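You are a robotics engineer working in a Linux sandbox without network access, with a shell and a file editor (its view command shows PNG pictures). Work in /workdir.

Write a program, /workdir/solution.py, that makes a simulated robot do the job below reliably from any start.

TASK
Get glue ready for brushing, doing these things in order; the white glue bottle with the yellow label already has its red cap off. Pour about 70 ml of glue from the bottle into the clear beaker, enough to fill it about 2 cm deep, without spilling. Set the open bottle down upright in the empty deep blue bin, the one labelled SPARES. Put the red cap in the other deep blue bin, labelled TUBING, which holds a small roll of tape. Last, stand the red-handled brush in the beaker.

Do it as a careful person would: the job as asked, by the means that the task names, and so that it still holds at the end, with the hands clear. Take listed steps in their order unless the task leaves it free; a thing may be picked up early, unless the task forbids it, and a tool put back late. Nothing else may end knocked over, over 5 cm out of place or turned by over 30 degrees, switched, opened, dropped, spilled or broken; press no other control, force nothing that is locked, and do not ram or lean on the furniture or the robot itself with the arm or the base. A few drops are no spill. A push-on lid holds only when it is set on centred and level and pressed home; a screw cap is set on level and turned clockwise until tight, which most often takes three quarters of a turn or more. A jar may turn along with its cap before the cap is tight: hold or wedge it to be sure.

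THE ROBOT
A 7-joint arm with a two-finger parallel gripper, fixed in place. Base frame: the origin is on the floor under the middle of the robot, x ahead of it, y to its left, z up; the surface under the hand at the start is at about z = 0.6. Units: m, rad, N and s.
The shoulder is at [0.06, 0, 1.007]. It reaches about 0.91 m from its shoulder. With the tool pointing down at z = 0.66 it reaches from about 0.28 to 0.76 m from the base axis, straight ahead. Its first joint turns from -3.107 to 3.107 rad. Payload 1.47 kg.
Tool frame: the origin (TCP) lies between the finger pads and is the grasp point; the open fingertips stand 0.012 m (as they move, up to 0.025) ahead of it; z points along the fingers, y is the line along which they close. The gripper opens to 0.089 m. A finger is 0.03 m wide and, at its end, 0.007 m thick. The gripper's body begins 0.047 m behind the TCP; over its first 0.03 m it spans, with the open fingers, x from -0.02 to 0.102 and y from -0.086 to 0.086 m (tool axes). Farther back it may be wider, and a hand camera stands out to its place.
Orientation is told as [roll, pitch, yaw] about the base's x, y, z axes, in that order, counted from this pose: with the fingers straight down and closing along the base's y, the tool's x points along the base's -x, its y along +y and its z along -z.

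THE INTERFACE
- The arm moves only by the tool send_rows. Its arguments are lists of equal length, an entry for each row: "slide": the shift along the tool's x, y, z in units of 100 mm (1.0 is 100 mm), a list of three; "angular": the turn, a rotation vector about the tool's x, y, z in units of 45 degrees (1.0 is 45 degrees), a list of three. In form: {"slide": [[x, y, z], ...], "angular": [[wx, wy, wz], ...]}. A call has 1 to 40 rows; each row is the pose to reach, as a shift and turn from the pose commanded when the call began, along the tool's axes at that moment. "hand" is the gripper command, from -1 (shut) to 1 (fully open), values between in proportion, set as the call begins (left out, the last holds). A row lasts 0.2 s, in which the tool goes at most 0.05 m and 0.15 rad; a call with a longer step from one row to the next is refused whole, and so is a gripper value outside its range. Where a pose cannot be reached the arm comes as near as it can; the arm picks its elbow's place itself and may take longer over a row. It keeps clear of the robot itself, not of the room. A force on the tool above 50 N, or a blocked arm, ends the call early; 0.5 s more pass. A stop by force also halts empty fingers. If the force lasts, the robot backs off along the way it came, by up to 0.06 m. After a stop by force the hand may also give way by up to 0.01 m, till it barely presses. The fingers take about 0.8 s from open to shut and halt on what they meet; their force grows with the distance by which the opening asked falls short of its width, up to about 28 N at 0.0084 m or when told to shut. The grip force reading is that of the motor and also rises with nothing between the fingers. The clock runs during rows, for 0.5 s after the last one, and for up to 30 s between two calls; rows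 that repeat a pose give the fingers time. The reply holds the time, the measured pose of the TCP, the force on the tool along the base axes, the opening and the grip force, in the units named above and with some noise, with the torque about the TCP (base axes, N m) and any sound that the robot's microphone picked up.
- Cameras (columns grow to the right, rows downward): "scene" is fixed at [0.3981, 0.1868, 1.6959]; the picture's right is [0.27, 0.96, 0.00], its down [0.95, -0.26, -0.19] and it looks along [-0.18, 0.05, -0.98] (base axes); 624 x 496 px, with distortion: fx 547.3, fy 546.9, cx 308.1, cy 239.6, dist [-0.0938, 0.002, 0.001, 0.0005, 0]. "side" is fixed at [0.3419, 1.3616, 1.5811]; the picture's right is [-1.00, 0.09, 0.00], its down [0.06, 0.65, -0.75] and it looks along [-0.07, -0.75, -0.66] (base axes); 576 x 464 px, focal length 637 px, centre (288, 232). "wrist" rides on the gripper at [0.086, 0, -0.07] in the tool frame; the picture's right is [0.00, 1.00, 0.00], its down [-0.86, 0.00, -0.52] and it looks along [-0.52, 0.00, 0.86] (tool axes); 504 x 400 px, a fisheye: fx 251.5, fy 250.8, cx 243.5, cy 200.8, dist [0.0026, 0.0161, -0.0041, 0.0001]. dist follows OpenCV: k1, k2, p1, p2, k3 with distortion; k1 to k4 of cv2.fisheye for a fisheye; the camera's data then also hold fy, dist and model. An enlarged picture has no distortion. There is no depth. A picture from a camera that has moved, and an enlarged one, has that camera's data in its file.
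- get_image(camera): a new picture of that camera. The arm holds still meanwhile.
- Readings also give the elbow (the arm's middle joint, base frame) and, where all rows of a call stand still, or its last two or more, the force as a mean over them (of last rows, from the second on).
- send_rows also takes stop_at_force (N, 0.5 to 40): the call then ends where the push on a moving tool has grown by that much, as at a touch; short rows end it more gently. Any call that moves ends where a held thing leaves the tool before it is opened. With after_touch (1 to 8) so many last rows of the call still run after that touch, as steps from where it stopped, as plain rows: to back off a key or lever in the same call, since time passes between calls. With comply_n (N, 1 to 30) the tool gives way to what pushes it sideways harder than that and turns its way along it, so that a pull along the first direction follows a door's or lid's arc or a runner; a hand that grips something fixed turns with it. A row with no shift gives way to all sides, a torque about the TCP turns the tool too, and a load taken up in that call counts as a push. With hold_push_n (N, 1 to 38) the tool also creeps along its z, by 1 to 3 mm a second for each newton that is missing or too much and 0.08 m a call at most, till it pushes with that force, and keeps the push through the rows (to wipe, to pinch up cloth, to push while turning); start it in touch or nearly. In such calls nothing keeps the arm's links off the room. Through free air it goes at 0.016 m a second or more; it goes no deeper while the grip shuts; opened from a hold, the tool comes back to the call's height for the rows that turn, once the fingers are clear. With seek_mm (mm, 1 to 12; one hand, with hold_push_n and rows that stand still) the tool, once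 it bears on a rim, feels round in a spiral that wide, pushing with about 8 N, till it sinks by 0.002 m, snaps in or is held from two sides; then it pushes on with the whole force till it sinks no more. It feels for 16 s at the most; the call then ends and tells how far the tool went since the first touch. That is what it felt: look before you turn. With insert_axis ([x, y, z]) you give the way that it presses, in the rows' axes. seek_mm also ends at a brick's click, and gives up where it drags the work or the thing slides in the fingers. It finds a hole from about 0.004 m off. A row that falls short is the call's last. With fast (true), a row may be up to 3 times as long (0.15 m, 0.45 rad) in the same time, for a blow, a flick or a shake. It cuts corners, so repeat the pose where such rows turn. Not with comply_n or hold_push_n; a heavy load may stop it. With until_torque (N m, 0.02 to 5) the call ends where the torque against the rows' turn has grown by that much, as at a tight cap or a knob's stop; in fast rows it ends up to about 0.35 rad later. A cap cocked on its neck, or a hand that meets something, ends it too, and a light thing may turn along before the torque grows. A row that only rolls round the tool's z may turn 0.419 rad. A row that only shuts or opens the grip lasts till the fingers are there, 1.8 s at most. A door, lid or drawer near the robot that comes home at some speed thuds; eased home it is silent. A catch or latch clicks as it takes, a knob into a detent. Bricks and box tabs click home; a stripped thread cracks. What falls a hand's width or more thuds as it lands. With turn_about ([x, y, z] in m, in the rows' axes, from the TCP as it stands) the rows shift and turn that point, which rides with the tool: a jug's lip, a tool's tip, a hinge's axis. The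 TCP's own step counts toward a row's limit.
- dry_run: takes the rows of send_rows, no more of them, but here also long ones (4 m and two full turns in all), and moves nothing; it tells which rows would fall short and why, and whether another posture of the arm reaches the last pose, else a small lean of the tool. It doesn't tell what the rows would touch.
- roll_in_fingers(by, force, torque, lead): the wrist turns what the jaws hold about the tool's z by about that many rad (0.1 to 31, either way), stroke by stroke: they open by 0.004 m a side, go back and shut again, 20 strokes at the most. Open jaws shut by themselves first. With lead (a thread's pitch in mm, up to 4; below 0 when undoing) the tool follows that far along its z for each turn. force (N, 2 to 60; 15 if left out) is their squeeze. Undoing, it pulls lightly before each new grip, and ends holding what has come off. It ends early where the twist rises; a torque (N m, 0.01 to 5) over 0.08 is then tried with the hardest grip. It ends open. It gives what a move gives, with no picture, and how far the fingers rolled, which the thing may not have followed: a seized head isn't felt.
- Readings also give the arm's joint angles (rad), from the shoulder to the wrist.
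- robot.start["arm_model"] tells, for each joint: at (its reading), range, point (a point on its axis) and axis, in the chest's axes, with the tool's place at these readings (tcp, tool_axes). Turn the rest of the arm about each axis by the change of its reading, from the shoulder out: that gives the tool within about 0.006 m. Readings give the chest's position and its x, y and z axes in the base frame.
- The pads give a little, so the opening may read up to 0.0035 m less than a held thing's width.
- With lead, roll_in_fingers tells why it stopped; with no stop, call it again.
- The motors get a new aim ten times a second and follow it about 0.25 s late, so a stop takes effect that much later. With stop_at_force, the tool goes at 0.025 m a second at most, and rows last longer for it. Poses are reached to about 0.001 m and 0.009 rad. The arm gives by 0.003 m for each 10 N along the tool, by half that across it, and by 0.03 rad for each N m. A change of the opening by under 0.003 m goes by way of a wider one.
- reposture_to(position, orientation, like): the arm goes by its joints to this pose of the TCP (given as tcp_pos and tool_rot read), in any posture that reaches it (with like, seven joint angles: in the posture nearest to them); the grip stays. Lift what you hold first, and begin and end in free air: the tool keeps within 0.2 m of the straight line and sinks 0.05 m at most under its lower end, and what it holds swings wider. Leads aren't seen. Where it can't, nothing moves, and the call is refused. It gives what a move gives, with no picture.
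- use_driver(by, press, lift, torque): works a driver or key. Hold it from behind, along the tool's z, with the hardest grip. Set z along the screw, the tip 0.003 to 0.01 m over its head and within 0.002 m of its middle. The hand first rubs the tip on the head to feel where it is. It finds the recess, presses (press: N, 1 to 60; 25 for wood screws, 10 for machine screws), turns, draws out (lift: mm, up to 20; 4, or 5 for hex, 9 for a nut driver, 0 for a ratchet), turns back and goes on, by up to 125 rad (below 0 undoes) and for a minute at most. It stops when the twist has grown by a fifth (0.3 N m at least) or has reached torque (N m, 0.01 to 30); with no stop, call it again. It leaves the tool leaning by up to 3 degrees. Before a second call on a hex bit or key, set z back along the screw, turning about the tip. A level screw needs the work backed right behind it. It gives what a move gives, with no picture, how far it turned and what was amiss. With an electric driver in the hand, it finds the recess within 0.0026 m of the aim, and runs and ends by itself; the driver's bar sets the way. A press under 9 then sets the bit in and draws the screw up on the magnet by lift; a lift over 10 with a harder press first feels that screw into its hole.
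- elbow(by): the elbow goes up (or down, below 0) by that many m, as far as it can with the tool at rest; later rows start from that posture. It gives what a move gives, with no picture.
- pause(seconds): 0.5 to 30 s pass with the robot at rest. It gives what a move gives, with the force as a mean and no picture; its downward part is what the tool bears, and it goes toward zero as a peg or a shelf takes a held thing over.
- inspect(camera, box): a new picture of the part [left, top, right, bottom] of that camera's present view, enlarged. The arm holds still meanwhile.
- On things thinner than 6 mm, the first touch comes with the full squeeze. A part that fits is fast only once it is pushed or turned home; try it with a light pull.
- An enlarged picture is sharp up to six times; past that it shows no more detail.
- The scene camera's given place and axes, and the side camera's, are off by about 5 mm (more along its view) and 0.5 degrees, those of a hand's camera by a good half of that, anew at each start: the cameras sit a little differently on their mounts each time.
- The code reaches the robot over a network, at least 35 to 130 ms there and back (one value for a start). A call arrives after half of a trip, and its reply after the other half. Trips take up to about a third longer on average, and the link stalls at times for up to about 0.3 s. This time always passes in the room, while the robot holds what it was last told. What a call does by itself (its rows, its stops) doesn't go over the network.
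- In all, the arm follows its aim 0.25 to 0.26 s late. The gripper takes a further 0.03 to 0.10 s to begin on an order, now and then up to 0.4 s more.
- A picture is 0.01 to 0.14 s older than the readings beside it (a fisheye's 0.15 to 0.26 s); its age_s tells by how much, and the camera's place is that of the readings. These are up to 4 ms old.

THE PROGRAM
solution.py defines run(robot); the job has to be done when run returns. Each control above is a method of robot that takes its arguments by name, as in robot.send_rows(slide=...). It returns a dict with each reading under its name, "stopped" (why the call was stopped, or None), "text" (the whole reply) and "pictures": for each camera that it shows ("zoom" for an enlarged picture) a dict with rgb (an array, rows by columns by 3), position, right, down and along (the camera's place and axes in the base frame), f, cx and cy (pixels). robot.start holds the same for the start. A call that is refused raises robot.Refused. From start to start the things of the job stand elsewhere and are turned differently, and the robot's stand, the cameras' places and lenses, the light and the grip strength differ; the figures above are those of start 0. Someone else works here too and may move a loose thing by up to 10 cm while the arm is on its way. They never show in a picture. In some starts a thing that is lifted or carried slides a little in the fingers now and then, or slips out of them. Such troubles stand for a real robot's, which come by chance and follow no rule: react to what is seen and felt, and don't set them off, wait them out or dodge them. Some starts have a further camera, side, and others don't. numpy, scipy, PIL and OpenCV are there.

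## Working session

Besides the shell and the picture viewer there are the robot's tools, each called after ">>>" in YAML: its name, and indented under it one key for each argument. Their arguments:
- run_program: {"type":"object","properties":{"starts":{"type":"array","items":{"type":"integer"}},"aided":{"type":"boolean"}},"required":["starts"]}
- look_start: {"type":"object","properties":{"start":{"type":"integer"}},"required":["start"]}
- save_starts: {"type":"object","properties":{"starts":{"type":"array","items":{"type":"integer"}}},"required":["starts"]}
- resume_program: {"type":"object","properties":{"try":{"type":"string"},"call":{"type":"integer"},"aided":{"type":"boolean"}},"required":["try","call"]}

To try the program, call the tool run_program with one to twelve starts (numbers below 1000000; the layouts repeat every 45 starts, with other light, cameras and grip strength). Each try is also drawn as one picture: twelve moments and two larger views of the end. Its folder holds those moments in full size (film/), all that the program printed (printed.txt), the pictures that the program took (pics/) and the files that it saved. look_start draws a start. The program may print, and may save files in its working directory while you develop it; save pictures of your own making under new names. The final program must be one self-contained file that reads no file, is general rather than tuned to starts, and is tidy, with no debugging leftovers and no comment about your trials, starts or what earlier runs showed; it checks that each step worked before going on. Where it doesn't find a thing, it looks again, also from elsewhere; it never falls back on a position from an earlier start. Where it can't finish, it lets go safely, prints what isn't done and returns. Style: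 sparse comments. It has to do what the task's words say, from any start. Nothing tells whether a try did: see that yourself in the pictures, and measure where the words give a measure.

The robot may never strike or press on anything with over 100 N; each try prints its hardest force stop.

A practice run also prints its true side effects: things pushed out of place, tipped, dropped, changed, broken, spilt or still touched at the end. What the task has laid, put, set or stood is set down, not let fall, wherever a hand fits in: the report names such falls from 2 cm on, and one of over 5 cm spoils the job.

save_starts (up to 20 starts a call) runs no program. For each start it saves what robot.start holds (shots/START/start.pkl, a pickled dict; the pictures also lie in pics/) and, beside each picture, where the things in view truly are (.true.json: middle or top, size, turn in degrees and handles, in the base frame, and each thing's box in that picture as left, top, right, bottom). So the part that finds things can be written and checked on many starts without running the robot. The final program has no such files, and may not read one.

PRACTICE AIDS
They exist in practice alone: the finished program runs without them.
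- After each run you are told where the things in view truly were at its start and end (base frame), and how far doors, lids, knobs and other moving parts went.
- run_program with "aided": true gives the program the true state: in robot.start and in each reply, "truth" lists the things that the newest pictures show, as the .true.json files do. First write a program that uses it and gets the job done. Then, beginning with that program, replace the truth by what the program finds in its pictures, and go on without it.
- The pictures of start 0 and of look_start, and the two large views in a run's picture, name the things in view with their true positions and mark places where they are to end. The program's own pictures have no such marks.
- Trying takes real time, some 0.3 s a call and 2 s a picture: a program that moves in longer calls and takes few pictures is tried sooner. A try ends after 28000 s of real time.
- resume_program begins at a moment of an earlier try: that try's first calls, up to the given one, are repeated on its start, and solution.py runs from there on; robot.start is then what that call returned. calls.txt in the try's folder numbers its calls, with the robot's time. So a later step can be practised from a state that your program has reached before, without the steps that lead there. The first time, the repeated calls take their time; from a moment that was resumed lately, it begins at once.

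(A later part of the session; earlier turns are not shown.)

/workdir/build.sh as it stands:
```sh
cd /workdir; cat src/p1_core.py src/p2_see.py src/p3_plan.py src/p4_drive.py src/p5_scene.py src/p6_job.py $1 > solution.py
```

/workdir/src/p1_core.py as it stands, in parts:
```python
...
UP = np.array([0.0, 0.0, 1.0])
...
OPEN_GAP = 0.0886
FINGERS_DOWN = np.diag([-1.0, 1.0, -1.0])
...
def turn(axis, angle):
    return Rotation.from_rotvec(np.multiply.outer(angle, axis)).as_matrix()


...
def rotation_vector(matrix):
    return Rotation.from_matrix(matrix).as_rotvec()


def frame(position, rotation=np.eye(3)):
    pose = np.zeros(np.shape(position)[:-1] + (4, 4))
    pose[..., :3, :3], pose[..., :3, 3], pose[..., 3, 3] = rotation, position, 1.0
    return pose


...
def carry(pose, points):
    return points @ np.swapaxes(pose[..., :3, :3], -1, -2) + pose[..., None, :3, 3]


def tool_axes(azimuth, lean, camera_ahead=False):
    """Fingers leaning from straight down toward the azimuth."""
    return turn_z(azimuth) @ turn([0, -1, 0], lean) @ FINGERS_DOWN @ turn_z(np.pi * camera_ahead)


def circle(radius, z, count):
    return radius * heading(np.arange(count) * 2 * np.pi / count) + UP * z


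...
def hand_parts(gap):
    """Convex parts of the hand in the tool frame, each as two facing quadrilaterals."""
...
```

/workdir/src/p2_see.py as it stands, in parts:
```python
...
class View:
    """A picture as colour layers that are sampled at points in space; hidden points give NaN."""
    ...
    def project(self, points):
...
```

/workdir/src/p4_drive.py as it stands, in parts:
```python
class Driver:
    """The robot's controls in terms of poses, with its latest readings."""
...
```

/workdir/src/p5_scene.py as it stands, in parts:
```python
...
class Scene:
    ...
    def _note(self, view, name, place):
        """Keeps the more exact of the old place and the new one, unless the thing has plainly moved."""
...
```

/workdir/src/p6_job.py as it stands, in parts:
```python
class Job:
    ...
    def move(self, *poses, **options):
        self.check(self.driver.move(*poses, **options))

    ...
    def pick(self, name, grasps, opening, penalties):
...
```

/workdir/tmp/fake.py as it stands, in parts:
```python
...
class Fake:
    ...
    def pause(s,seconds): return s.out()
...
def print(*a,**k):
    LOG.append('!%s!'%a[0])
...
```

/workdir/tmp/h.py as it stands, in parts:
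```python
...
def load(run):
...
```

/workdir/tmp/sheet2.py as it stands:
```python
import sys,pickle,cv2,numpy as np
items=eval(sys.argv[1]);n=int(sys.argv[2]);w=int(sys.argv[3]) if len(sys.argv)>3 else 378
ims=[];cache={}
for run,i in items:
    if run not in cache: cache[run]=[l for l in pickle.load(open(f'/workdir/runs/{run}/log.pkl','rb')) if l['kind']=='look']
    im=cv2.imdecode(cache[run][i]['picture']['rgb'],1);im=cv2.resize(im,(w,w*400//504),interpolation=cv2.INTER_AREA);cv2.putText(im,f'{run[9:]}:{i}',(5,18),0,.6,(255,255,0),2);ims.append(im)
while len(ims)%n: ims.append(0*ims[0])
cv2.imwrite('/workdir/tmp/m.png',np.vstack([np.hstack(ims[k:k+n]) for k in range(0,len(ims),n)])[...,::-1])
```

```bash
cd /workdir; cat > tmp/t22.py <<'E'
exec(open('tmp/h.py').read())
for run in eval(sys.argv[1]):
    L=pickle.load(open(f'runs/{run}/log.pkl','rb'));g=None;w0=None;o=[];pend=[];n=0
    for l in L:
        if l['kind']=='look' and 'pose' in l and l['held']=='bottle': g=l['grasp']
        if l['kind']!='call' or l['name']!='pause': continue
        r=l['reply'];s=l['args']['seconds']
        if s<1: o.append('(BROKE)');continue
        w=-r['mean force'][2];R=Rotation.from_euler('xyz',r['tool_rot']).as_matrix()@FINGERS_DOWN;tilt=np.degrees(np.arccos((R@g[:3,:3].T)[2,2]))
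        if s==30:
            pend.append(w)
            if len(pend)==2:
                if w0 is None: w0=np.mean(pend);o.append('W %.2f %.2f'%tuple(pend))
                else: o.append('=> %.0f,%.0f t%.0f\n      '%(*((w0-np.array(pend))/.0101),r['time']))
                pend=[]
        else: o.append('%.1f:%.0f'%(tilt,(w0-w)/.0101))
    print(run,*o)
E
python tmp/t22.py "runs('01')"
```

```text
010_start13 W 1.65 1.68 (BROKE) 84.2:0 88.1:18 91.7:37 91.7:47 91.4:62 => 62,62 t240
       85.4:51 89.1:63 92.2:65 92.6:58 92.8:50 => 56,60 t338
       86.2:44 90.3:54 93.6:69 93.6:61 93.6:67 => 72,68 t436
      
010_start21 W 1.73 1.63 83.9:-2 87.1:8 91.2:17 90.8:57 90.8:46 => 52,50 t268
       86.3:56 89.9:47 93.0:55 93.3:69 93.7:63 => 68,69 t366
      
010_start26 W 1.67 1.65 84.4:24 87.5:7 91.2:32 91.6:50 90.9:41 => 52,59 t230
       85.5:67 89.1:58 92.8:81 92.8:57 92.3:71 => 72,71 t327
      
010_start3 W 1.68 1.65 84.1:25 88.0:5 91.4:38 91.4:45 91.4:44 => 54,53 t264
       83.3:69 87.1:49 90.3:55 90.5:59 90.5:64 => 62,63 t362
       84.5:54 87.6:69 91.6:61 91.1:69 91.5:82 => 71,64 t461
       (BROKE)
011_start1 W 1.70 1.65 84.0:7 87.5:13 90.9:55 90.8:41 90.8:50 => 59,58 t261
       84.9:60 88.0:51 92.3:37 91.8:55 91.7:73 (BROKE)
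011_start10 W 1.63 1.65 83.3:9 86.3:0 90.0:19 90.0:33 90.2:41 => 41,34 t226
       87.0:51 90.6:37 94.5:53 94.0:54 94.0:68 (BROKE) 89.0:50 92.2:61 96.3:68 95.9:66 95.9:69 => 61,75 t390
      
011_start12 W 1.70 1.62 83.5:-1 87.2:6 90.7:42 90.7:50 90.7:45 => 50,51 t241
       85.9:43 89.2:55 92.6:48 93.3:51 92.6:58 => 62,62 t339
       86.9:69 90.1:77 93.8:53 93.8:69 93.8:73 => 66,71 t436
       (BROKE)
011_start14 W 1.68 1.66 83.5:4 87.4:15 90.7:28 90.6:50 90.6:49 => 51,47 t267
       85.8:65 89.2:38 92.7:47 92.7:44 92.6:60 (BROKE)
011_start15 W 1.67 1.70 84.2:7 87.8:14 91.1:19 91.3:43 91.3:51 => 51,60 t236
       86.0:81 89.3:54 93.0:63 93.0:54 93.3:69 => 76,72 t334
      
011_start16 W 1.65 1.66 83.9:-4 87.2:11 91.2:32 91.2:34 90.5:74 (BROKE) 85.5:63 89.1:76 93.0:60 92.2:65 92.9:69 => 60,76 t326
       (BROKE) (BROKE)
011_start17 W 1.64 1.70 84.6:-4 87.8:26 91.3:25 91.7:39 91.6:63 (BROKE) 84.4:54 87.6:49 91.2:55 91.2:66 91.2:44 (BROKE) => 59,57 t333
      
011_start19 W 1.66 1.64 84.6:-4 87.7:9 91.4:47 91.8:45 91.4:50 (BROKE) 87.4:70 90.9:58 94.5:60 94.3:52 94.3:53 => 53,57 t286
       81.5:79 85.0:48 88.7:69 88.2:74 88.6:69 => 62,61 t392
       82.4:47 85.7:55 89.4:69 89.3:66 89.3:77 => 64,62 t488
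       83.5:58 87.1:57 90.3:60 90.2:63 90.7:62 => 60,61 t585
       81.4:61 85.1:55 88.3:54 88.7:63 88.7:69 => 65,63 t692
       82.5:75 86.1:61 89.4:69 89.4:63 89.2:63 => 61,62 t788
       83.5:63 87.2:57 90.5:62 90.4:67 90.4:65 => 60,62 t885
       81.5:63 85.2:62 88.6:50 88.6:51 88.6:58 => 64,63 t981
       82.4:60 86.1:57 89.8:70 89.7:63 89.7:75 => 61,62 t1077
       84.1:53 87.9:59 91.0:67 91.0:58 91.3:54 => 60,58 t1318
       85.4:73 89.1:63 92.2:58 92.2:71 92.5:63 => 63,60 t1415
       86.4:56 89.6:70 93.2:64 93.2:83 93.5:68 => 64,59 t1512
       87.1:68 90.6:73 94.1:53 94.3:58 93.9:69 => 66,67 t1610
       87.8:85 91.3:67 94.9:49 94.9:58 94.9:62 => 62,73 t1707
      
011_start4 W 1.65 1.71 84.5:23 88.0:10 91.4:48 91.5:41 91.5:57 (BROKE) 85.2:47 89.1:54 92.7:59 92.7:59 92.6:50 (BROKE) => 52,57 t367
      
011_start5 W 1.62 1.64 84.2:-11 87.9:0 91.3:37 91.3:37 91.3:37 (BROKE) 86.0:43 89.5:50 93.1:70 93.1:52 93.1:73 => 50,67 t332
      
011_start6 W 1.66 1.67 84.5:0 87.6:8 91.4:19 90.8:46 91.3:59 (BROKE) 84.1:43 87.4:34 91.1:50 91.0:52 91.5:56 => 52,61 t284
       82.0:65 85.9:46 89.5:58 88.9:57 89.4:50 => 61,60 t382
       83.7:55 87.0:38 90.8:78 90.7:65 90.6:54 => 59,65 t480
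      
011_start8 W 1.68 1.67/workdir/tmp/t22.py:9: RuntimeWarning: invalid value encountered in arccos
  w=-r['mean force'][2];R=Rotation.from_euler('xyz',r['tool_rot']).as_matrix()@FINGERS_DOWN;tilt=np.degrees(np.arccos((R@g[:3,:3].T)[2,2]))
```

```bash
cd /workdir; python tmp/sheet2.py "[('011_start19',i) for i in (13,17,19,23,27,28,33,37,40,42,54,65)]" 4 440
```

```text
(no output)
```

View /workdir/tmp/m.png

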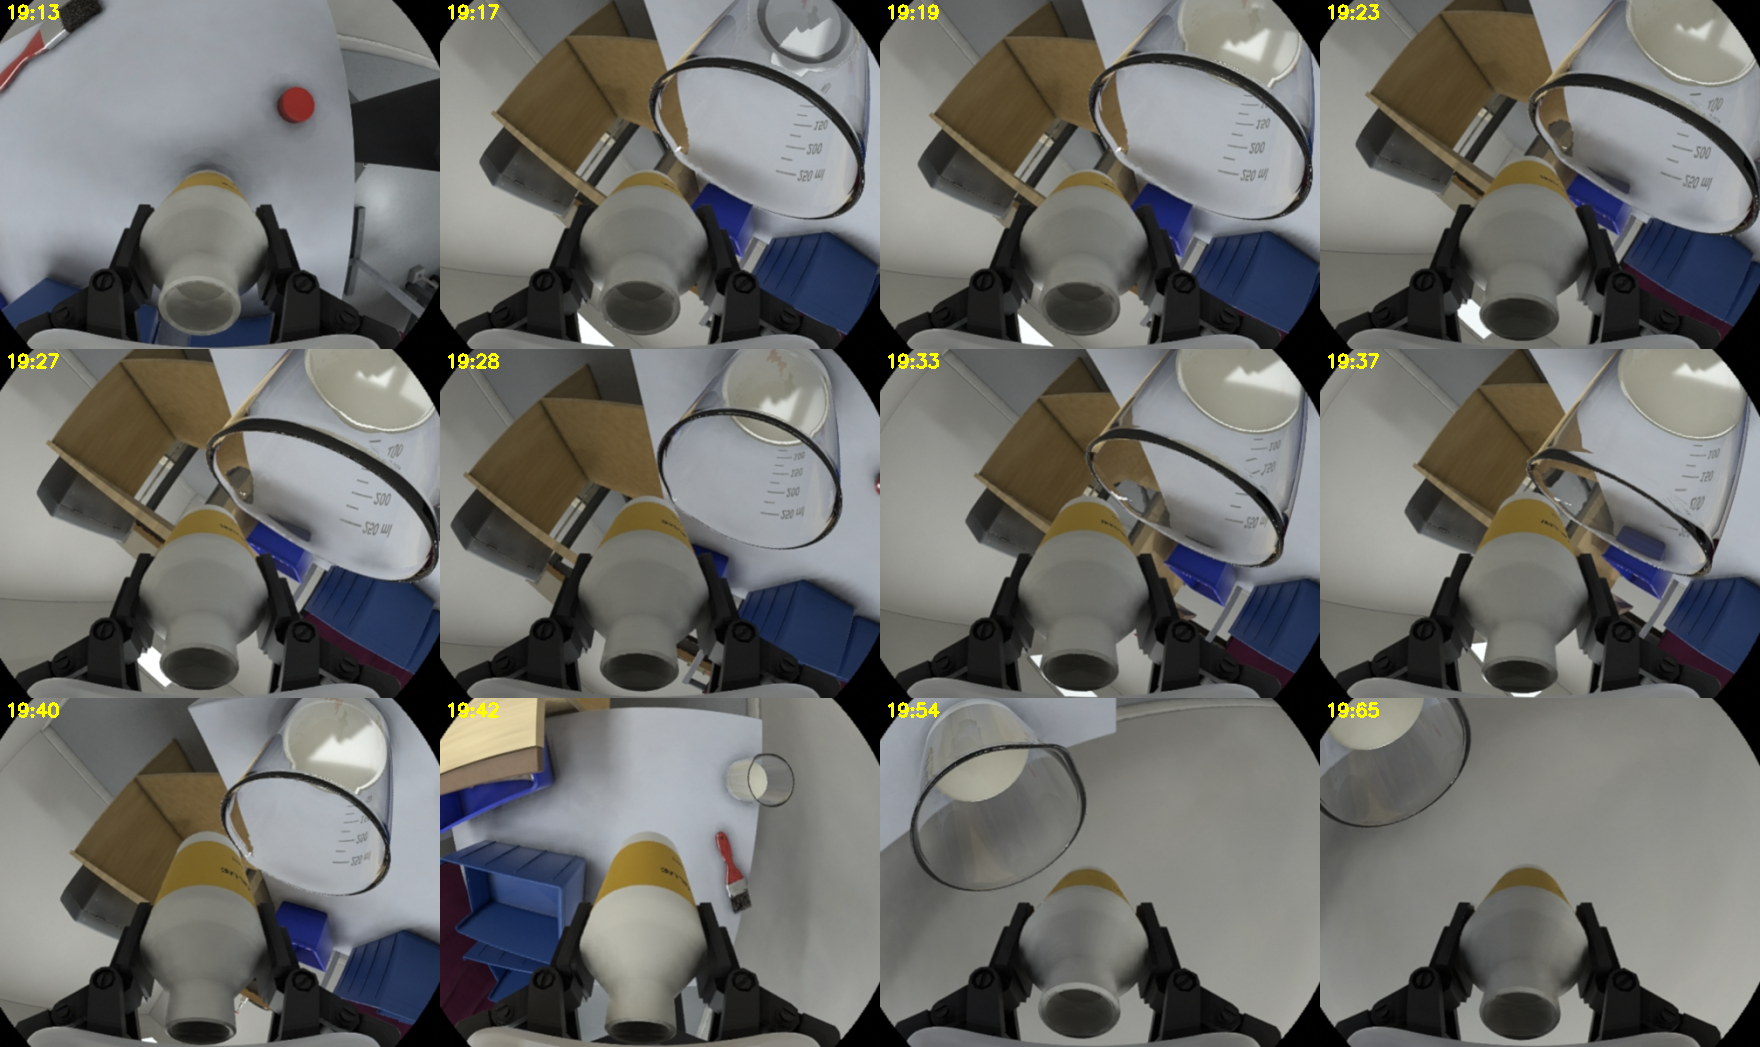

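```bash
cd /workdir; python tmp/tl3.py 011_start4 415 999 cap,brush 1 | cut -c1-130 | head -70; echo; python tmp/tl3.py 011_start5 440 530 brush 1 | cut -c1-130; python tmp/sheet2.py "[('011_start4',i) for i in (34,35,36,37)]+[('011_start6',i) for i in (0,1,-2,-1)]" 4 440
```

```text
42w c142 t423 z687 cap[242 254] e1 | bru[515 456] e3 
43w c145 t428 z626 cap[245 252] e3 | bru[515 456] e3 
   c146 t430 hand [243 253 627] gap 0.0286 F [-1.1, 0.6, -0.4] 
44w c147 t430 z627 capH tilt0/0 e[ 3 -2  0] | bru[515 456] e3 
45w c149 t433 z801 capH tilt0/0 e[ 2 -2 -1] | bru[515 456] e3 
46w c152 t436 z801 capH tilt0/0 e[ 3  0 -2] | bru[515 456] e3 
   c154 t440 STOP [ 38 472 750] gap 0.0 F [-0.1, -0.2, -0.3] 
47w c156 t442 z800 cap T[-12 487] | bru[515 456] e3 
48s c157 t442 z800 cap T[-12 487] | bru[515 456] e3 
49w c160 t446 z921 cap[-22 490] T[-12 487] >999 | bru[515 456] e3 
50s c161 t446 z921 cap[-22 490] T[-12 487] | bru[515 456] e3 
   c162 t451 hand [185 487 921] gap 0.0503 F [-0.1, 0.7, -0.8] 
   c163 t453 hand [185 487 921] gap 0.0503 F [0.0, -0.7, 0.1] 
   c164 t455 hand [185 487 921] gap 0.0503 F [0.3, 0.2, 0.4] 
   c165 t457 hand [185 487 921] gap 0.0503 F [-0.3, -1.0, -0.2] 
   c166 t459 hand [185 487 921] gap 0.0503 F [0.0, 0.5, -0.1] 
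   c167 t461 hand [185 487 921] gap 0.0503 F [0.1, -0.1, 0.5] 
   c168 t463 hand [185 487 921] gap 0.0503 F [0.9, -0.3, 0.0] 
   c169 t465 hand [185 487 921] gap 0.0503 F [-0.1, 0.5, 0.0] 
   c170 t467 hand [185 487 921] gap 0.0503 F [0.2, 0.4, 0.5] 
   c171 t469 hand [185 487 921] gap 0.0503 F [-0.1, -0.3, 0.5] 
   c172 t471 hand [185 487 921] gap 0.0503 F [0.2, 0.9, 1.3] 
   c173 t473 hand [185 487 921] gap 0.0602 F [-0.5, -0.2, -0.2] 
51w c176 t476 z799 cap[-22 490] T[-12 487] | bru[518 453] e6 
52w c179 t484 z690 cap[-22 490] T[-12 487] | bru[515 457] e3 
53w c182 t489 z630 cap[-22 490] T[-12 487] | bru[515 457] T[584 449] MISSING 
54w c184 t492 z799 cap[-22 490] T[-12 487] | bru[582 446] e5 >999 
55s c185 t492 z799 cap[-22 490] T[-12 487] | bru[582 446] e5 
56w c188 t497 z921 cap[-21 490] T[-12 487] | bru[582 446] e5 
57s c189 t497 z921 cap[-21 490] T[-12 487] | bru[582 446] e5 
   c190 t502 hand [184 486 921] gap 0.0602 F [-0.4, 0.1, -0.1] 
58w c193 t504 z800 cap[-21 490] T[-12 487] | bru[580 447] e6 
59w c196 t512 z691 cap[-21 490] T[-12 487] | bru[583 449] e3 
60w c199 t517 z631 cap[-21 490] T[-12 487] | bru[583 449] e3 
   c200 t519 hand [547 399 631] gap 0.0232 F [0.5, 0.3, -0.8] 
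61w c201 t519 z631 cap[-21 490] T[-12 487] | bruH tilt0 sl(-3,-5,0,0)/1 e[-3 -1  0] 
   c202 t522 STOP [548 400 791] gap 0.0 F [0.2, 0.9, 2.0] 
62w c203 t522 z791 cap[-21 490] T[-12 487] | bru[567 451] T[574 457] >999 
63s c204 t522 z791 cap[-21 490] T[-12 487] | bru[567 451] T[574 457] 
   c205 t525 hand [547 398 786] gap 0.0603 F [-0.3, 1.0, 0.4] 
64w c207 t527 z801 cap[-21 490] T[-12 487] | bru[571 454] e5 >5 
65w c210 t534 z691 cap[-21 490] T[-12 487] | bru[571 455] e4 
66w c213 t540 z630 cap[-21 490] T[-12 487] | bru[571 455] e4 
   c214 t542 hand [545 400 631] gap 0.0232 F [-0.4, 0.9, 0.0] 
67w c215 t542 z631 cap[-21 490] T[-12 487] | bruH tilt0 sl(-4,-6,0,0)/0 e[-2 -2  0] 
68w c217 t544 z805 cap[-21 490] T[-12 487] | bru[555 475] e4 >999 
69s c218 t544 z805 cap[-21 490] T[-12 487] | bru[555 475] e4 
   c219 t548 hand [545 400 804] gap 0.0603 F [-0.8, -0.2, 0.4] 
70w c225 t558 z799 cap[-21 490] T[-12 487] | bru[557 476] e2 
71w c228 t566 z690 cap[-21 490] T[-12 487] | bru[557 478] e0 
72w c231 t571 z630 cap[-21 490] T[-12 487] | bru[556 478] e1 
   c232 t573 hand [600 450 630] gap 0.0234 F [-0.1, -0.1, 0.6] 
73w c233 t573 z630 cap[-21 490] T[-12 487] | bruH tilt0/0 e[-1  0  0] 
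74w c235 t575 z804 cap[-21 490] T[-12 487] | bruH tilt0/0 e[-1  1  0] 
75w c237 t579 z804 cap[-21 490] T[-12 487] | bruH tilt0/0 e[0 0 0] 
   c240 t592 STOP [526 442 630] gap 0.0234 F [1.6, 0.0, -0.1] 
   c241 t593 hand [526 442 630] gap 0.0599 F [-0.3, -0.3, -0.1] 
76w c243 t596 z799 cap[-21 490] T[-12 487] | bru[491 478] e1 
   c244 t598 hand [525 441 799] gap 0.0599 F [0.4, 0.5, -0.2] 
77w c247 t600 z800 cap[-21 490] T[-12 487] MISSING | bru[494 475] e5 
78w c250 t608 z691 cap[-21 490] T[-12 487] MISSING | bru[490 477] e1 
79w c253 t614 z630 cap[-21 490] T[-12 487] | bru[490 477] e1 
   c254 t616 hand [532 432 630] gap 0.0231 F [-0.5, -0.3, -1.0] 
80w c255 t616 z630 cap[-21 490] T[-12 487] | bruH tilt0 sl(-3,-5,0,0)/0 e[ 1 -2  0] 
81w c257 t618 z806 cap[-21 490] T[-12 487] MISSING | bru[470 460] e3 >999 
82s c258 t618 z806 cap[-21 490] T[-12 487] | bru[470 460] e3 
   c259 t622 hand [532 432 805] gap 0.0598 F [0.1, -0.4, -0.4] 
83w c261 t623 z800 cap[-21 490] T[-12 487] | bru[472 462] e4 
84w c264 t631 z692 cap[-21 490] T[-12 487] | bru[470 461] e2 
85w c267 t637 z632 cap[-21 490] T[-12 487] | bru[470 461] e2 

   c143 t440 hand [ 94 495 799] gap 0.061 F [0.1, -0.4, -0.9] 
42w c151 t450 z800 bru[578 518] e4 
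43w c154 t457 z689 bru[579 518] e3 
44w c157 t462 z630 bru[579 518] T[636 580] 
   c158 t464 hand [599 509 631] gap 0.0001 F [-1.0, 0.1, -0.2] 
   c159 t466 hand [599 509 631] gap 0.0604 F [-0.6, -0.5, -0.6] 
45w c161 t468 z801 bru T[636 580] 
46s c162 t468 z801 bru[639 584] e5 >999 
47w c165 t473 z922 bru[639 584] e5 
48s c166 t473 z922 bru[639 584] e5 
49w c168 t476 z921 bru[639 584] e5 
50s c169 t476 z921 bru[639 584] e5 
51w c171 t479 z920 bru[638 578] e3 >7 
52s c172 t479 z920 bru[638 578] e3 
   c173 t482 hand [459 407 920] gap 0.0604 F [0.6, 0.4, 1.0] 
53w c177 t486 z800 bru[631 581] e5 >8 
54w c180 t494 z691 bru[631 582] e5 
55w c183 t499 z630 bru[631 582] e5 
   c184 t501 hand [569 589 636] gap 0.0 F [-1.1, 0.3, 5.2] 
   c185 t503 hand [569 588 636] gap 0.0606 F [0.1, 0.5, 0.3] 
56w c187 t506 z796 bru[648 587] e2 >999 
57s c188 t506 z796 bru[648 587] e2 
58w c192 t512 z920 bru[648 587] e2 
59s c193 t512 z920 bru[648 587] e2 
   c194 t516 hand [249 563 920] gap 0.0606 F [0.2, -0.1, -0.8] 
60w c204 t529 z800 bru[655 587] e5 >7 
```

View /workdir/tmp/m.png

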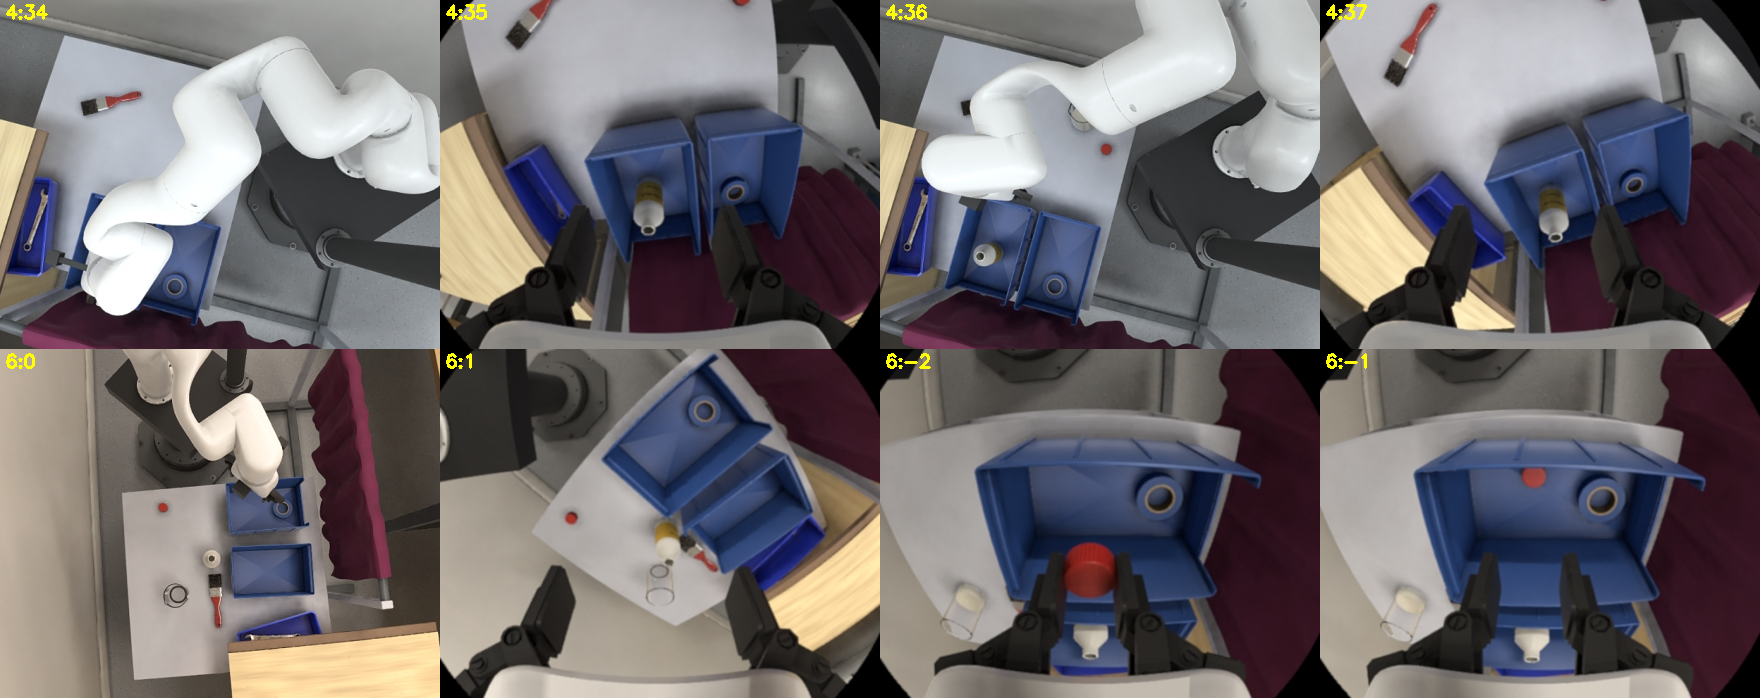

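```bash
cd /workdir; cat > exp/slip8.py <<'E'


import pickle
def run(robot):
    np.set_printoptions(precision=1, suppress=True)
    L = [l for l in pickle.load(open('/workdir/runs/011_start8/log.pkl', 'rb')) if l['kind'] == 'call']
    d = Driver.__new__(Driver); d.robot = robot; d._note(robot.start)
    def show(tag):
        o = robot.get_image(camera='wrist'); t = [x for x in o['truth'] if x['name'] == 'glue bottle']
        print(tag, 'gap', d.gap, 'z', d.pose[2, 3].round(3), t and ((np.linalg.inv(d.pose) @ [*t[0]['centre'], 1])[:3] * 1000, t[0]['tilt']))
    show('start')
    for l in L[61:64]:
        A = l['args']
        goal = frame(A['position'], Rotation.from_euler('xyz', A['orientation']).as_matrix() @ FINGERS_DOWN)
        a = d.pose.copy(); tw = rotation_vector(goal[:3, :3] @ a[:3, :3].T)
        for s in (0.25, 0.5, 0.75, 1):
            stop = d.move(frame(a[:3, 3] + s * (goal[:3, 3] - a[:3, 3]), turn(tw, s) @ a[:3, :3]))
            show(stop)
            if d.gap < 0.01: return
    a = d.pose.copy()
    for k in range(8):
        stop = d.move(frame([0.05 * (k % 2 == 0), 0, 0]) @ a)
        show(stop)
        if d.gap < 0.01: return
E
bash build.sh exp/slip8.py; python - <<'E'
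import pickle
L=[l for l in pickle.load(open('/workdir/runs/011_start8/log.pkl','rb')) if l['kind']=='call']
for l in L[60:64]: print(l['name'],l['args'],l['reply']['joint angles'])
print(L[63]['reply']['text'])
E
```

```text
pause {'seconds': 30} [0.887, 0.033, -0.55, 2.37, 0.618, 0.845, -2.019]
reposture_to {'position': [0.4084965128641066, 0.24429282282422904, 0.8616245978067716], 'orientation': [-0.204060401755211, 0.3711749934499393, -1.611970238326661], 'like': [0.8425123217864761, 0.03933243608902321, -0.4078208071840373, 2.3540634210605993, 0.5901961514098385, 0.8626934399983224, -1.5481116898277074]} [0.934, 0.037, -0.497, 2.358, 0.597, 0.859, -1.552]
reposture_to {'position': [0.3835458492654815, 0.27662950353425375, 0.8623555059469287], 'orientation': [-0.3471525657083234, 0.22903738760882786, -1.9619621347448906], 'like': [0.7980246435729521, 0.04566487217804642, -0.26564161436807454, 2.3381268421211985, 0.5623923028196769, 0.8803868799966447, -1.0772233796554147]} [0.981, 0.047, -0.449, 2.339, 0.572, 0.883, -1.089]
reposture_to {'position': [0.37015162492362336, 0.28126588140570663, 0.8562580959455571], 'orientation': [-0.1690787640786322, -0.0034753401140681373, -1.5971098436997275], 'like': [0.913507430336693, 0.08355928192856657, -0.2283586813332957, 2.2653553345952835, 0.15764369325033128, 0.9317218621925316, -0.9621482725029886]} [1.065, 0.091, -0.379, 2.26, 0.173, 0.937, -0.972]
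time: 164.8
tcp_pos: [0.3705, 0.2817, 0.8562]
tool_rot: [-0.169, -0.005, -1.597]
force: [-0.5, -0.4, 0.4]
wrist_torque: [-0.01, 0.01, -0.01]
finger_gap: 0.0
gripper_force: 15.4
joint angles: [1.065, 0.091, -0.379, 2.26, 0.173, 0.937, -0.972]
elbow: [0.1152, 0.0555, 1.2964]
chest position: [0.0002, 0.0001, 1.007]
chest axes: [[1.0, 0.0, 0.0], [0.0, 1.0, 0.0], [0.0, 0.0, 1.0]]
stopped: the held thing left the tool; the commanded pose is now the measured one
```

>>> resume_program:
  try: "011_start8"
  call: 61
  aided: true

```text
start 8: the program ran to its end; ended at 171 s after 19 calls; force stops 0; side effects: glue bottle tipped; spilled 30 ml or g; glue bottle was dropped, not set down; something was spilt; picture: runs/012_start8/film.png
truly, at the start (base frame, m): glue bottle middle [0.426, 0.219, 0.666], turned -11.0 degrees; lab beaker middle [0.37, 0.341, 0.647], turned -125.0 degrees; shelf bin top [0.207, 0.581, 0.604], turned -135.0 degrees; glue bottle cap middle [0.287, 0.208, 0.608], turned -135.0 degrees; shelf bin top [0.087, 0.46, 0.604], turned -135.0 degrees; glue brush middle [0.597, 0.415, 0.606], turned 82.0 degrees
truly, at the end (base frame, m): glue bottle middle [0.495, 0.234, 0.626], turned -151.0 degrees; lab beaker middle [0.358, 0.35, 0.647], turned -124.0 degrees; shelf bin top [0.207, 0.581, 0.604], turned -135.0 degrees; glue bottle cap middle [0.287, 0.208, 0.608], turned -135.0 degrees; shelf bin top [0.087, 0.46, 0.604], turned -135.0 degrees; glue brush middle [0.597, 0.415, 0.606], turned 82.0 degrees; tubing bin middle [0.087, 0.46, 0.662], turned -135.0 degrees; spares bin middle [0.207, 0.581, 0.662], turned -135.0 degrees
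start gap 0.0517 z 0.862 (array([-0.5, -0.2, 26.2]), 0)
None gap 0.0517 z 0.862 (array([-0.5,  0.3, 25.9]), 3)
None gap 0.0517 z 0.862 (array([-0.3, -0.3, 25.5]), 6)
None gap 0.0517 z 0.862 (array([-0.6, -0.2, 26.2]), 9)
None gap 0.0517 z 0.862 (array([-0.8, -0.3, 25.9]), 11)
None gap 0.0517 z 0.861 (array([-0.9,  0.2, 26.1]), 14)
None gap 0.0517 z 0.863 (array([-0.1,  0.4, 25.9]), 17)
None gap 0.0517 z 0.862 (array([-0.9,  0. , 25.5]), 20)
None gap 0.0517 z 0.862 (array([-1.1, -0.5, 25.3]), 22)
stopped in row 3: the held thing left the tool; the commanded pose is now the measured one gap 0.0003 z 0.86 (array([-49.4, 182.5, 184.1]), 90)
```

```bash
cd /workdir; sed -i 's/tw = rotation_vector(goal\[:3, :3\] @ a\[:3, :3\].T)/tw = np.zeros(3)/' exp/slip8.py; bash build.sh exp/slip8.py
```

```text
(no output)
```

>>> resume_program:
  try: "011_start8"
  call: 61
  aided: true

```text
start 8: the program ran to its end; ended at 182 s after 41 calls; force stops 0; side effects: glue bottle is still touched; picture: runs/013_start8/film.png
truly, at the start (base frame, m): glue bottle middle [0.426, 0.219, 0.666], turned -11.0 degrees; lab beaker middle [0.37, 0.341, 0.647], turned -125.0 degrees; shelf bin top [0.207, 0.581, 0.604], turned -135.0 degrees; glue bottle cap middle [0.287, 0.208, 0.608], turned -135.0 degrees; shelf bin top [0.087, 0.46, 0.604], turned -135.0 degrees; glue brush middle [0.597, 0.415, 0.606], turned 82.0 degrees
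truly, at the end (base frame, m): glue bottle middle [0.366, 0.291, 0.834], turned -11.0 degrees; lab beaker middle [0.37, 0.341, 0.647], turned -125.0 degrees; shelf bin top [0.207, 0.581, 0.604], turned -135.0 degrees; glue bottle cap middle [0.287, 0.208, 0.608], turned -135.0 degrees; shelf bin top [0.087, 0.46, 0.604], turned -135.0 degrees; glue brush middle [0.597, 0.415, 0.606], turned 82.0 degrees; tubing bin middle [0.087, 0.46, 0.662], turned -135.0 degrees; spares bin middle [0.207, 0.581, 0.662], turned -135.0 degrees
start gap 0.0517 z 0.862 (array([-0.5, -0.2, 26.2]), 0)
None gap 0.0517 z 0.862 (array([-0.6,  0.4, 25.6]), 0)
None gap 0.0517 z 0.863 (array([-0.6, -0.3, 25.7]), 0)
None gap 0.0517 z 0.862 (array([-0.3, -0. , 26. ]), 0)
None gap 0.0517 z 0.861 (array([-1.1,  0.1, 25.9]), 0)
None gap 0.0517 z 0.862 (array([-0.6,  0.5, 25.2]), 0)
None gap 0.0517 z 0.862 (array([-0.1,  0.2, 25.8]), 0)
None gap 0.0517 z 0.862 (array([-0.6, -0. , 26. ]), 0)
None gap 0.0517 z 0.863 (array([-0.4, -0.4, 26.1]), 0)
None gap 0.0517 z 0.86 (array([-1.1,  0.3, 25.8]), 0)
None gap 0.0517 z 0.86 (array([-1. , -0.2, 25.7]), 0)
None gap 0.0517 z 0.858 (array([-0.1,  0.3, 25.3]), 0)
None gap 0.0517 z 0.857 (array([-0.5,  0.1, 26.2]), 0)
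None gap 0.0517 z 0.855 (array([-0.3, -0.3, 25.4]), 0)
None gap 0.0517 z 0.858 (array([-0.3, -0.3, 25.8]), 0)
None gap 0.0517 z 0.858 (array([-0.3,  0.1, 26.1]), 0)
None gap 0.0517 z 0.857 (array([-0.4,  0.1, 25.4]), 0)
None gap 0.0517 z 0.856 (array([-1. ,  0. , 25.6]), 0)
None gap 0.0517 z 0.858 (array([-0.8, -0.2, 25.4]), 0)
None gap 0.0517 z 0.856 (array([-0.3, -0.2, 26.1]), 0)
None gap 0.0517 z 0.858 (array([-0.7, -0.3, 25.8]), 0)
```

```bash
cd /workdir; cat > exp/slip8.py <<'E'


import pickle
def run(robot):
    np.set_printoptions(precision=1, suppress=True)
    L = [l for l in pickle.load(open('/workdir/runs/011_start8/log.pkl', 'rb')) if l['kind'] == 'call']
    d = Driver.__new__(Driver); d.robot = robot; d._note(robot.start)
    def show(tag):
        r = robot.pause(seconds=0.5)
        o = robot.get_image(camera='wrist'); t = [x for x in o['truth'] if x['name'] == 'glue bottle']
        print(tag, r['time'], d.gap, r['gripper_force'], r['mean force'], r['wrist_torque'], t and ((np.linalg.inv(d.pose) @ [*t[0]['centre'], 1])[:3] * 1000, t[0]['tilt']))
    show('start')
    for l, steps in zip(L[61:64], (1, 2, 8)):
        A = l['args']
        goal = frame(A['position'], Rotation.from_euler('xyz', A['orientation']).as_matrix() @ FINGERS_DOWN)
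        a = d.pose.copy(); tw = rotation_vector(goal[:3, :3] @ a[:3, :3].T)
        for s in np.arange(1, steps + 1) / steps:
            stop = d.move(frame(a[:3, 3], turn(tw, s) @ a[:3, :3]))
            show(stop)
            if d.gap < 0.01: return
E
bash build.sh exp/slip8.py
```

```text
(no output)
```

>>> resume_program:
  try: "011_start8"
  call: 61
  aided: true

```text
start 8: the program ran to its end; ended at 169 s after 11 calls; force stops 0; side effects: glue bottle was dropped, not set down; picture: runs/014_start8/film.png
truly, at the start (base frame, m): glue bottle middle [0.426, 0.219, 0.666], turned -11.0 degrees; lab beaker middle [0.37, 0.341, 0.647], turned -125.0 degrees; shelf bin top [0.207, 0.581, 0.604], turned -135.0 degrees; glue bottle cap middle [0.287, 0.208, 0.608], turned -135.0 degrees; shelf bin top [0.087, 0.46, 0.604], turned -135.0 degrees; glue brush middle [0.597, 0.415, 0.606], turned 82.0 degrees
truly, at the end (base frame, m): glue bottle middle [0.443, 0.23, 0.666], turned -64.0 degrees; lab beaker middle [0.37, 0.341, 0.647], turned -125.0 degrees; shelf bin top [0.207, 0.581, 0.604], turned -135.0 degrees; glue bottle cap middle [0.287, 0.208, 0.608], turned -135.0 degrees; shelf bin top [0.087, 0.46, 0.604], turned -135.0 degrees; glue brush middle [0.597, 0.415, 0.606], turned 82.0 degrees
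start 160.2 0.0517 28.0 [0.18, -0.05, -1.43] [0.0, -0.02, 0.0] (array([-0.5, -0.2, 26.2]), 0)
None 163.1 0.0517 27.2 [0.0, 0.13, -1.59] [0.0, -0.03, -0.01] (array([-0.3, -0.2, 25.7]), 12)
None 165.5 0.051 26.5 [0.1, 0.22, -1.59] [-0.05, -0.05, 0.01] (array([ 0.4,  0. , 25.7]), 17)
stopped in row 4: the held thing left the tool; the commanded pose is now the measured one 168.7 0.0 15.9 [0.1, -0.31, -0.11] [0.0, -0.04, 0.04] (array([-23.1,  69.7, 184.7]), 0)
```

```bash
cd /workdir; python - <<'E'
s=open('exp/slip8.py').read()
i=s.index("    for l, steps")
s=s[:i]+'''    a = d.pose.copy(); y = a[:3, 1]; x = np.cross(y, UP)
    for name, axis, angles in ('yaw', UP, (-45, 30, 0)), ('pitch', y, (-12, -25, -45, 0, 25, 0)), ('roll', x, (10, 14, 18, 22, 30, 45, 0, -10, -18, -25, -45)):
        for t in angles:
            stop = d.move(frame(a[:3, 3], turn(axis, np.radians(t)) @ a[:3, :3]))
            show((name, t, stop))
            if d.gap < 0.01: return
'''
open('exp/slip8.py','w').write(s)
E
bash build.sh exp/slip8.py
```

```text
(no output)
```

>>> resume_program:
  try: "011_start8"
  call: 61
  aided: true

```text
start 8: the program ran to its end; ended at 164 s after 5 calls; force stops 0; side effects: glue bottle was dropped, not set down; picture: runs/015_start8/film.png
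truly, at the start (base frame, m): glue bottle middle [0.426, 0.219, 0.666], turned -11.0 degrees; lab beaker middle [0.37, 0.341, 0.647], turned -125.0 degrees; shelf bin top [0.207, 0.581, 0.604], turned -135.0 degrees; glue bottle cap middle [0.287, 0.208, 0.608], turned -135.0 degrees; shelf bin top [0.087, 0.46, 0.604], turned -135.0 degrees; glue brush middle [0.597, 0.415, 0.606], turned 82.0 degrees
truly, at the end (base frame, m): glue bottle middle [0.424, 0.216, 0.666], turned -47.0 degrees; lab beaker middle [0.37, 0.341, 0.647], turned -125.0 degrees; shelf bin top [0.207, 0.581, 0.604], turned -135.0 degrees; glue bottle cap middle [0.287, 0.208, 0.608], turned -135.0 degrees; shelf bin top [0.087, 0.46, 0.604], turned -135.0 degrees; glue brush middle [0.597, 0.415, 0.606], turned 82.0 degrees
start 160.2 0.0517 28.0 [0.18, -0.05, -1.43] [0.0, -0.02, 0.0] (array([-0.5, -0.2, 26.2]), 0)
('yaw', -45, 'stopped in row 10: the held thing left the tool; the commanded pose is now the measured one') 163.8 0.0 15.3 [0.13, 0.07, 0.05] [-0.01, -0.01, -0.04] (array([-79. ,  -7.4, 179.8]), 0)
```

```bash
cd /workdir; awk '$2>60 && $2<72' runs/011_start5/calls.txt; printf 'def run(robot):\n    robot.pause(seconds=1)\n' > solution.py; python tmp/tl3.py 011_start5 55 75 bottle 1
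```

```text
30 62.5 s send_rows
31 62.6 s get_image
32 64.4 s send_rows
33 64.5 s get_image
34 66.5 s send_rows
35 66.6 s get_image
36 67.6 s get_image
37 70.1 s reposture_to
38 71.2 s reposture_to
39 71.3 s get_image
11w c28 t57 z748 bot[265 358] e1 
12w c31 t62 z688 bot[265 358] e1 
   c32 t64 hand [260 366 689] gap 0.0522 F [0.2, 0.6, 0.1] 
13w c33 t64 z689 botH tilt0 sl(-2,-1,2,0)/0 e[0 0 0] 
   c34 t66 STOP [262 368 803] gap 0.0003 F [0.7, 1.5, 2.6] 
14w c35 t66 z803 bot T[267 358] 
15s c36 t66 z803 bot T[267 358] 
16w c39 t71 z920 bot T[267 358] 
17s c40 t71 z920 bot T[267 358] 
18w c42 t75 z920 bot[266 360] e2 >999 
19s c43 t75 z920 bot[266 360] e2 
```

>>> resume_program:
  try: "011_start5"
  call: 35
  aided: true

```text
start 5: the program ran to its end; ended at 68 s after 1 calls; force stops 0; side effects: none; picture: runs/016_start5/film.png
truly, at the start (base frame, m): glue bottle middle [0.264, 0.357, 0.666], turned 5.0 degrees; lab beaker middle [0.473, 0.443, 0.647], turned 129.0 degrees; shelf bin top [0.277, 0.617, 0.604], turned 28.0 degrees; glue bottle cap middle [0.293, 0.273, 0.608], turned -135.0 degrees; shelf bin top [0.093, 0.525, 0.604], turned -135.0 degrees; glue brush middle [0.581, 0.516, 0.606], turned -21.0 degrees; tubing bin middle [0.093, 0.525, 0.662], turned -135.0 degrees; insulating tape middle [0.05, 0.568, 0.613], turned -135.0 degrees; maroon dust sheet middle [-0.145, 0.635, 0.67]; spares bin middle [0.277, 0.617, 0.662], turned 28.0 degrees
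truly, at the end (base frame, m): glue bottle middle [0.267, 0.359, 0.666], turned 8.0 degrees; lab beaker middle [0.473, 0.443, 0.647], turned 129.0 degrees; shelf bin top [0.277, 0.617, 0.604], turned 28.0 degrees; glue bottle cap middle [0.293, 0.273, 0.608], turned -135.0 degrees; shelf bin top [0.093, 0.525, 0.604], turned -135.0 degrees; glue brush middle [0.581, 0.516, 0.606], turned -21.0 degrees; tubing bin middle [0.093, 0.525, 0.662], turned -135.0 degrees; spares bin middle [0.277, 0.617, 0.662], turned 28.0 degrees; insulating tape middle [0.05, 0.568, 0.613], turned -135.0 degrees
```

```bash
cd /workdir; python - <<'E'
s=open('exp/slip8.py').read()
i=s.index("    for name, axis")
s=s[:i]+'''    for name, axis, angles in ('yaw', UP, (20, 40, 20, 0, -15, -24, -28, -31, -34, -37, -40, -43, -46, -50, -55, -60)),:
        for t in angles:
            stop = d.move(frame(a[:3, 3], turn(axis, np.radians(t)) @ a[:3, :3]), spin=0.03)
            show((name, t, stop, d.q.round(2).tolist()))
            if d.gap < 0.01: return
'''
open('exp/slip8.py','w').write(s)
E
bash build.sh exp/slip8.py
```

```text
(no output)
```

>>> resume_program:
  try: "011_start8"
  call: 61
  aided: true

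```text
start 8: the program ran to its end; ended at 169 s after 8 calls; force stops 0; side effects: glue bottle was dropped, not set down; picture: runs/017_start8/film.png
truly, at the start (base frame, m): glue bottle middle [0.426, 0.219, 0.666], turned -11.0 degrees; lab beaker middle [0.37, 0.341, 0.647], turned -125.0 degrees; shelf bin top [0.207, 0.581, 0.604], turned -135.0 degrees; glue bottle cap middle [0.287, 0.208, 0.608], turned -135.0 degrees; shelf bin top [0.087, 0.46, 0.604], turned -135.0 degrees; glue brush middle [0.597, 0.415, 0.606], turned 82.0 degrees
truly, at the end (base frame, m): glue bottle middle [0.413, 0.201, 0.666], turned 11.0 degrees; lab beaker middle [0.37, 0.341, 0.647], turned -125.0 degrees; shelf bin top [0.207, 0.581, 0.604], turned -135.0 degrees; glue bottle cap middle [0.287, 0.208, 0.608], turned -135.0 degrees; shelf bin top [0.087, 0.46, 0.604], turned -135.0 degrees; glue brush middle [0.597, 0.415, 0.606], turned 82.0 degrees
start 160.2 0.0517 28.0 [0.18, -0.05, -1.43] [0.0, -0.02, 0.0] (array([-0.5, -0.2, 26.2]), 0)
('yaw', 20, None, [0.85, 0.13, -0.53, 2.23, 0.55, 1.04, -2.29]) 164.5 0.0517 27.2 [0.01, 0.13, -1.59] [0.0, -0.02, -0.01] (array([-0.4, -0.2, 25.1]), 0)
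('yaw', 40, 'stopped in row 13: the held thing left the tool; the commanded pose is now the measured one', [0.88, 0.23, -0.56, 2.1, 0.48, 1.18, -2.56]) 169.4 0.0 15.5 [0.1, 0.22, 0.07] [-0.04, -0.03, 0.01] (array([-71.8, -17.8, 182.4]), 0)
```

```bash
cd /workdir; cat > exp/resume.py <<'E'


import pickle, types
def resumed(robot, run, call):
    L = pickle.load(open(f'/workdir/runs/{run}/log.pkl', 'rb')); n = 0; K = []
    S = [l for l in L if l['kind'] == 'start'][0]
    for l in L:
        n += l['kind'] == 'call'
        if n > call: break
        if l['kind'] == 'look': K.append(l)
    pics = {k['camera']: dict(k['picture'], rgb=cv2.imdecode(k['picture']['rgb'], 1)) for k in K[:2]}
    class R:
        start = {**S['start'], **{k: v for k, v in robot.start.items() if k in ('tcp_pos', 'tool_rot', 'joint angles', 'finger_gap')}, 'pictures': pics}
        def __getattr__(s, name): return getattr(robot, name)
    job = Job(R()); s = job.scene; k = K[-1]
    s.table = S['table']; s.places.update(k['places']); s.errors.update(k['errors']); s.sightings.update(k['sightings'])
    return job
E
cat > exp/slip8b.py <<'E'


def run(robot):
    np.set_printoptions(precision=1, suppress=True)
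    job = resumed(robot, '011_start8', 45); d = job.driver
    def show(tag):
        o = robot.get_image(camera='wrist'); t = [x for x in o['truth'] if x['name'] == 'glue bottle']
        print(tag, d.gap, t and ((np.linalg.inv(d.pose) @ [*t[0]['centre'], 1])[:3] * 1000, t[0]['tilt']))
    grasps = np.array([frame((-0.003, 0, 0.062), tool_axes(0.0, np.radians(l), True)) for l in (60, 70)])
    job.scene._follow = lambda v: None
    job.pick('bottle', grasps, 0.08, [0, 0.3]); show('lifted')
    a = d.pose.copy()
    for t in 15, 30, 45, 15, -15, 0, 30, 0:
        stop = d.move(frame(a[:3, 3], turn(UP, np.radians(t)) @ a[:3, :3]))
        show((t, stop))
        if d.gap < 0.01: return
E
bash build.sh "exp/resume.py exp/slip8b.py"
```

```text
(no output)
```

>>> resume_program:
  try: "011_start8"
  call: 45
  aided: true

```text
start 8: the program ran to its end; ended at 96 s after 22 calls; force stops 0; side effects: glue bottle was dropped, not set down; picture: runs/018_start8/film.png
truly, at the start (base frame, m): glue bottle middle [0.426, 0.219, 0.666], turned -11.0 degrees; lab beaker middle [0.37, 0.341, 0.647], turned -125.0 degrees; shelf bin top [0.207, 0.581, 0.604], turned -135.0 degrees; glue bottle cap middle [0.287, 0.208, 0.608], turned -135.0 degrees; shelf bin top [0.087, 0.46, 0.604], turned -135.0 degrees; glue brush middle [0.597, 0.415, 0.606], turned 82.0 degrees
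truly, at the end (base frame, m): glue bottle middle [0.436, 0.2, 0.666], turned 44.0 degrees; lab beaker middle [0.37, 0.341, 0.647], turned -125.0 degrees; shelf bin top [0.207, 0.581, 0.604], turned -135.0 degrees; glue bottle cap middle [0.287, 0.208, 0.608], turned -135.0 degrees; shelf bin top [0.087, 0.46, 0.604], turned -135.0 degrees; glue brush middle [0.597, 0.415, 0.606], turned 82.0 degrees
lifted 0.0518 (array([ 5.6, -0.3,  4.4]), 0)
(15, None) 0.0518 (array([ 6.1, -0.3,  4.4]), 0)
(30, None) 0.0518 (array([5.6, 0.2, 4.3]), 0)
(45, 'stopped in row 5: the held thing left the tool; the commanded pose is now the measured one') 0.0 (array([-143.5,  -17.2,   93.5]), 0)
```

```bash
cd /workdir; cat > tmp/t23.py <<'E'
exec(open('tmp/h.py').read())
ims=[]
for i in (0,6,19,33):
    st=pickle.load(open(f'shots/{i}/start.pkl','rb'));p=st['pictures']['wrist'];d=Driver(types.SimpleNamespace(start=st));v=View(p,(0,0))
    print(i,p['f'],p['cx'],p['cy'],p['rgb'].shape,(np.linalg.inv(d.pose)@frame(p['position'],np.array([p['right'],p['down'],p['along']]).T)).round(4).tolist(),d.gap)
    im=(255*(p['rgb']/255.)**.6).astype(np.uint8);s=2;im=cv2.resize(im,None,fx=s,fy=s,interpolation=cv2.INTER_CUBIC)
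    for part in hand_parts(OPEN_GAP)[:5]:
        for q in v.project(carry(d.pose,part.reshape(-1,3))): cv2.circle(im,tuple(((q+.5)*s-.5).round().astype(int)),2,(0,255,0),-1)
    ims.append(im[440:])
cv2.imwrite('tmp/m.png',np.vstack([np.hstack(ims[:2]),np.hstack(ims[2:])])[...,::-1])
E
python tmp/t23.py
```

```text
0 251.5 243.5 200.8 (400, 504, 3) [[0.0011, -0.8563, -0.5165, 0.0864], [1.0, 0.0008, 0.0008, 0.0002], [-0.0003, -0.5165, 0.8563, -0.0698], [0.0, 0.0, 0.0, 1.0]] 0.0886
6 251.5 243.5 200.8 (400, 504, 3) [[-0.0018, -0.8553, -0.5181, 0.086], [1.0, -0.0016, -0.0009, -0.0003], [0.0, -0.5181, 0.8553, -0.0698], [0.0, 0.0, 0.0, 1.0]] 0.0889
19 251.5 243.5 200.8 (400, 504, 3) [[0.001, -0.8563, -0.5165, 0.0867], [1.0, 0.0007, 0.0007, 0.0], [-0.0001, -0.5165, 0.8563, -0.0696], [0.0, 0.0, 0.0, 1.0]] 0.0889
33 251.5 243.5 200.8 (400, 504, 3) [[0.0013, -0.856, -0.5171, 0.0864], [1.0, 0.0015, 0.0, 0.0003], [0.0007, -0.5171, 0.856, -0.0699], [0.0, 0.0, 0.0, 1.0]] 0.0888
```

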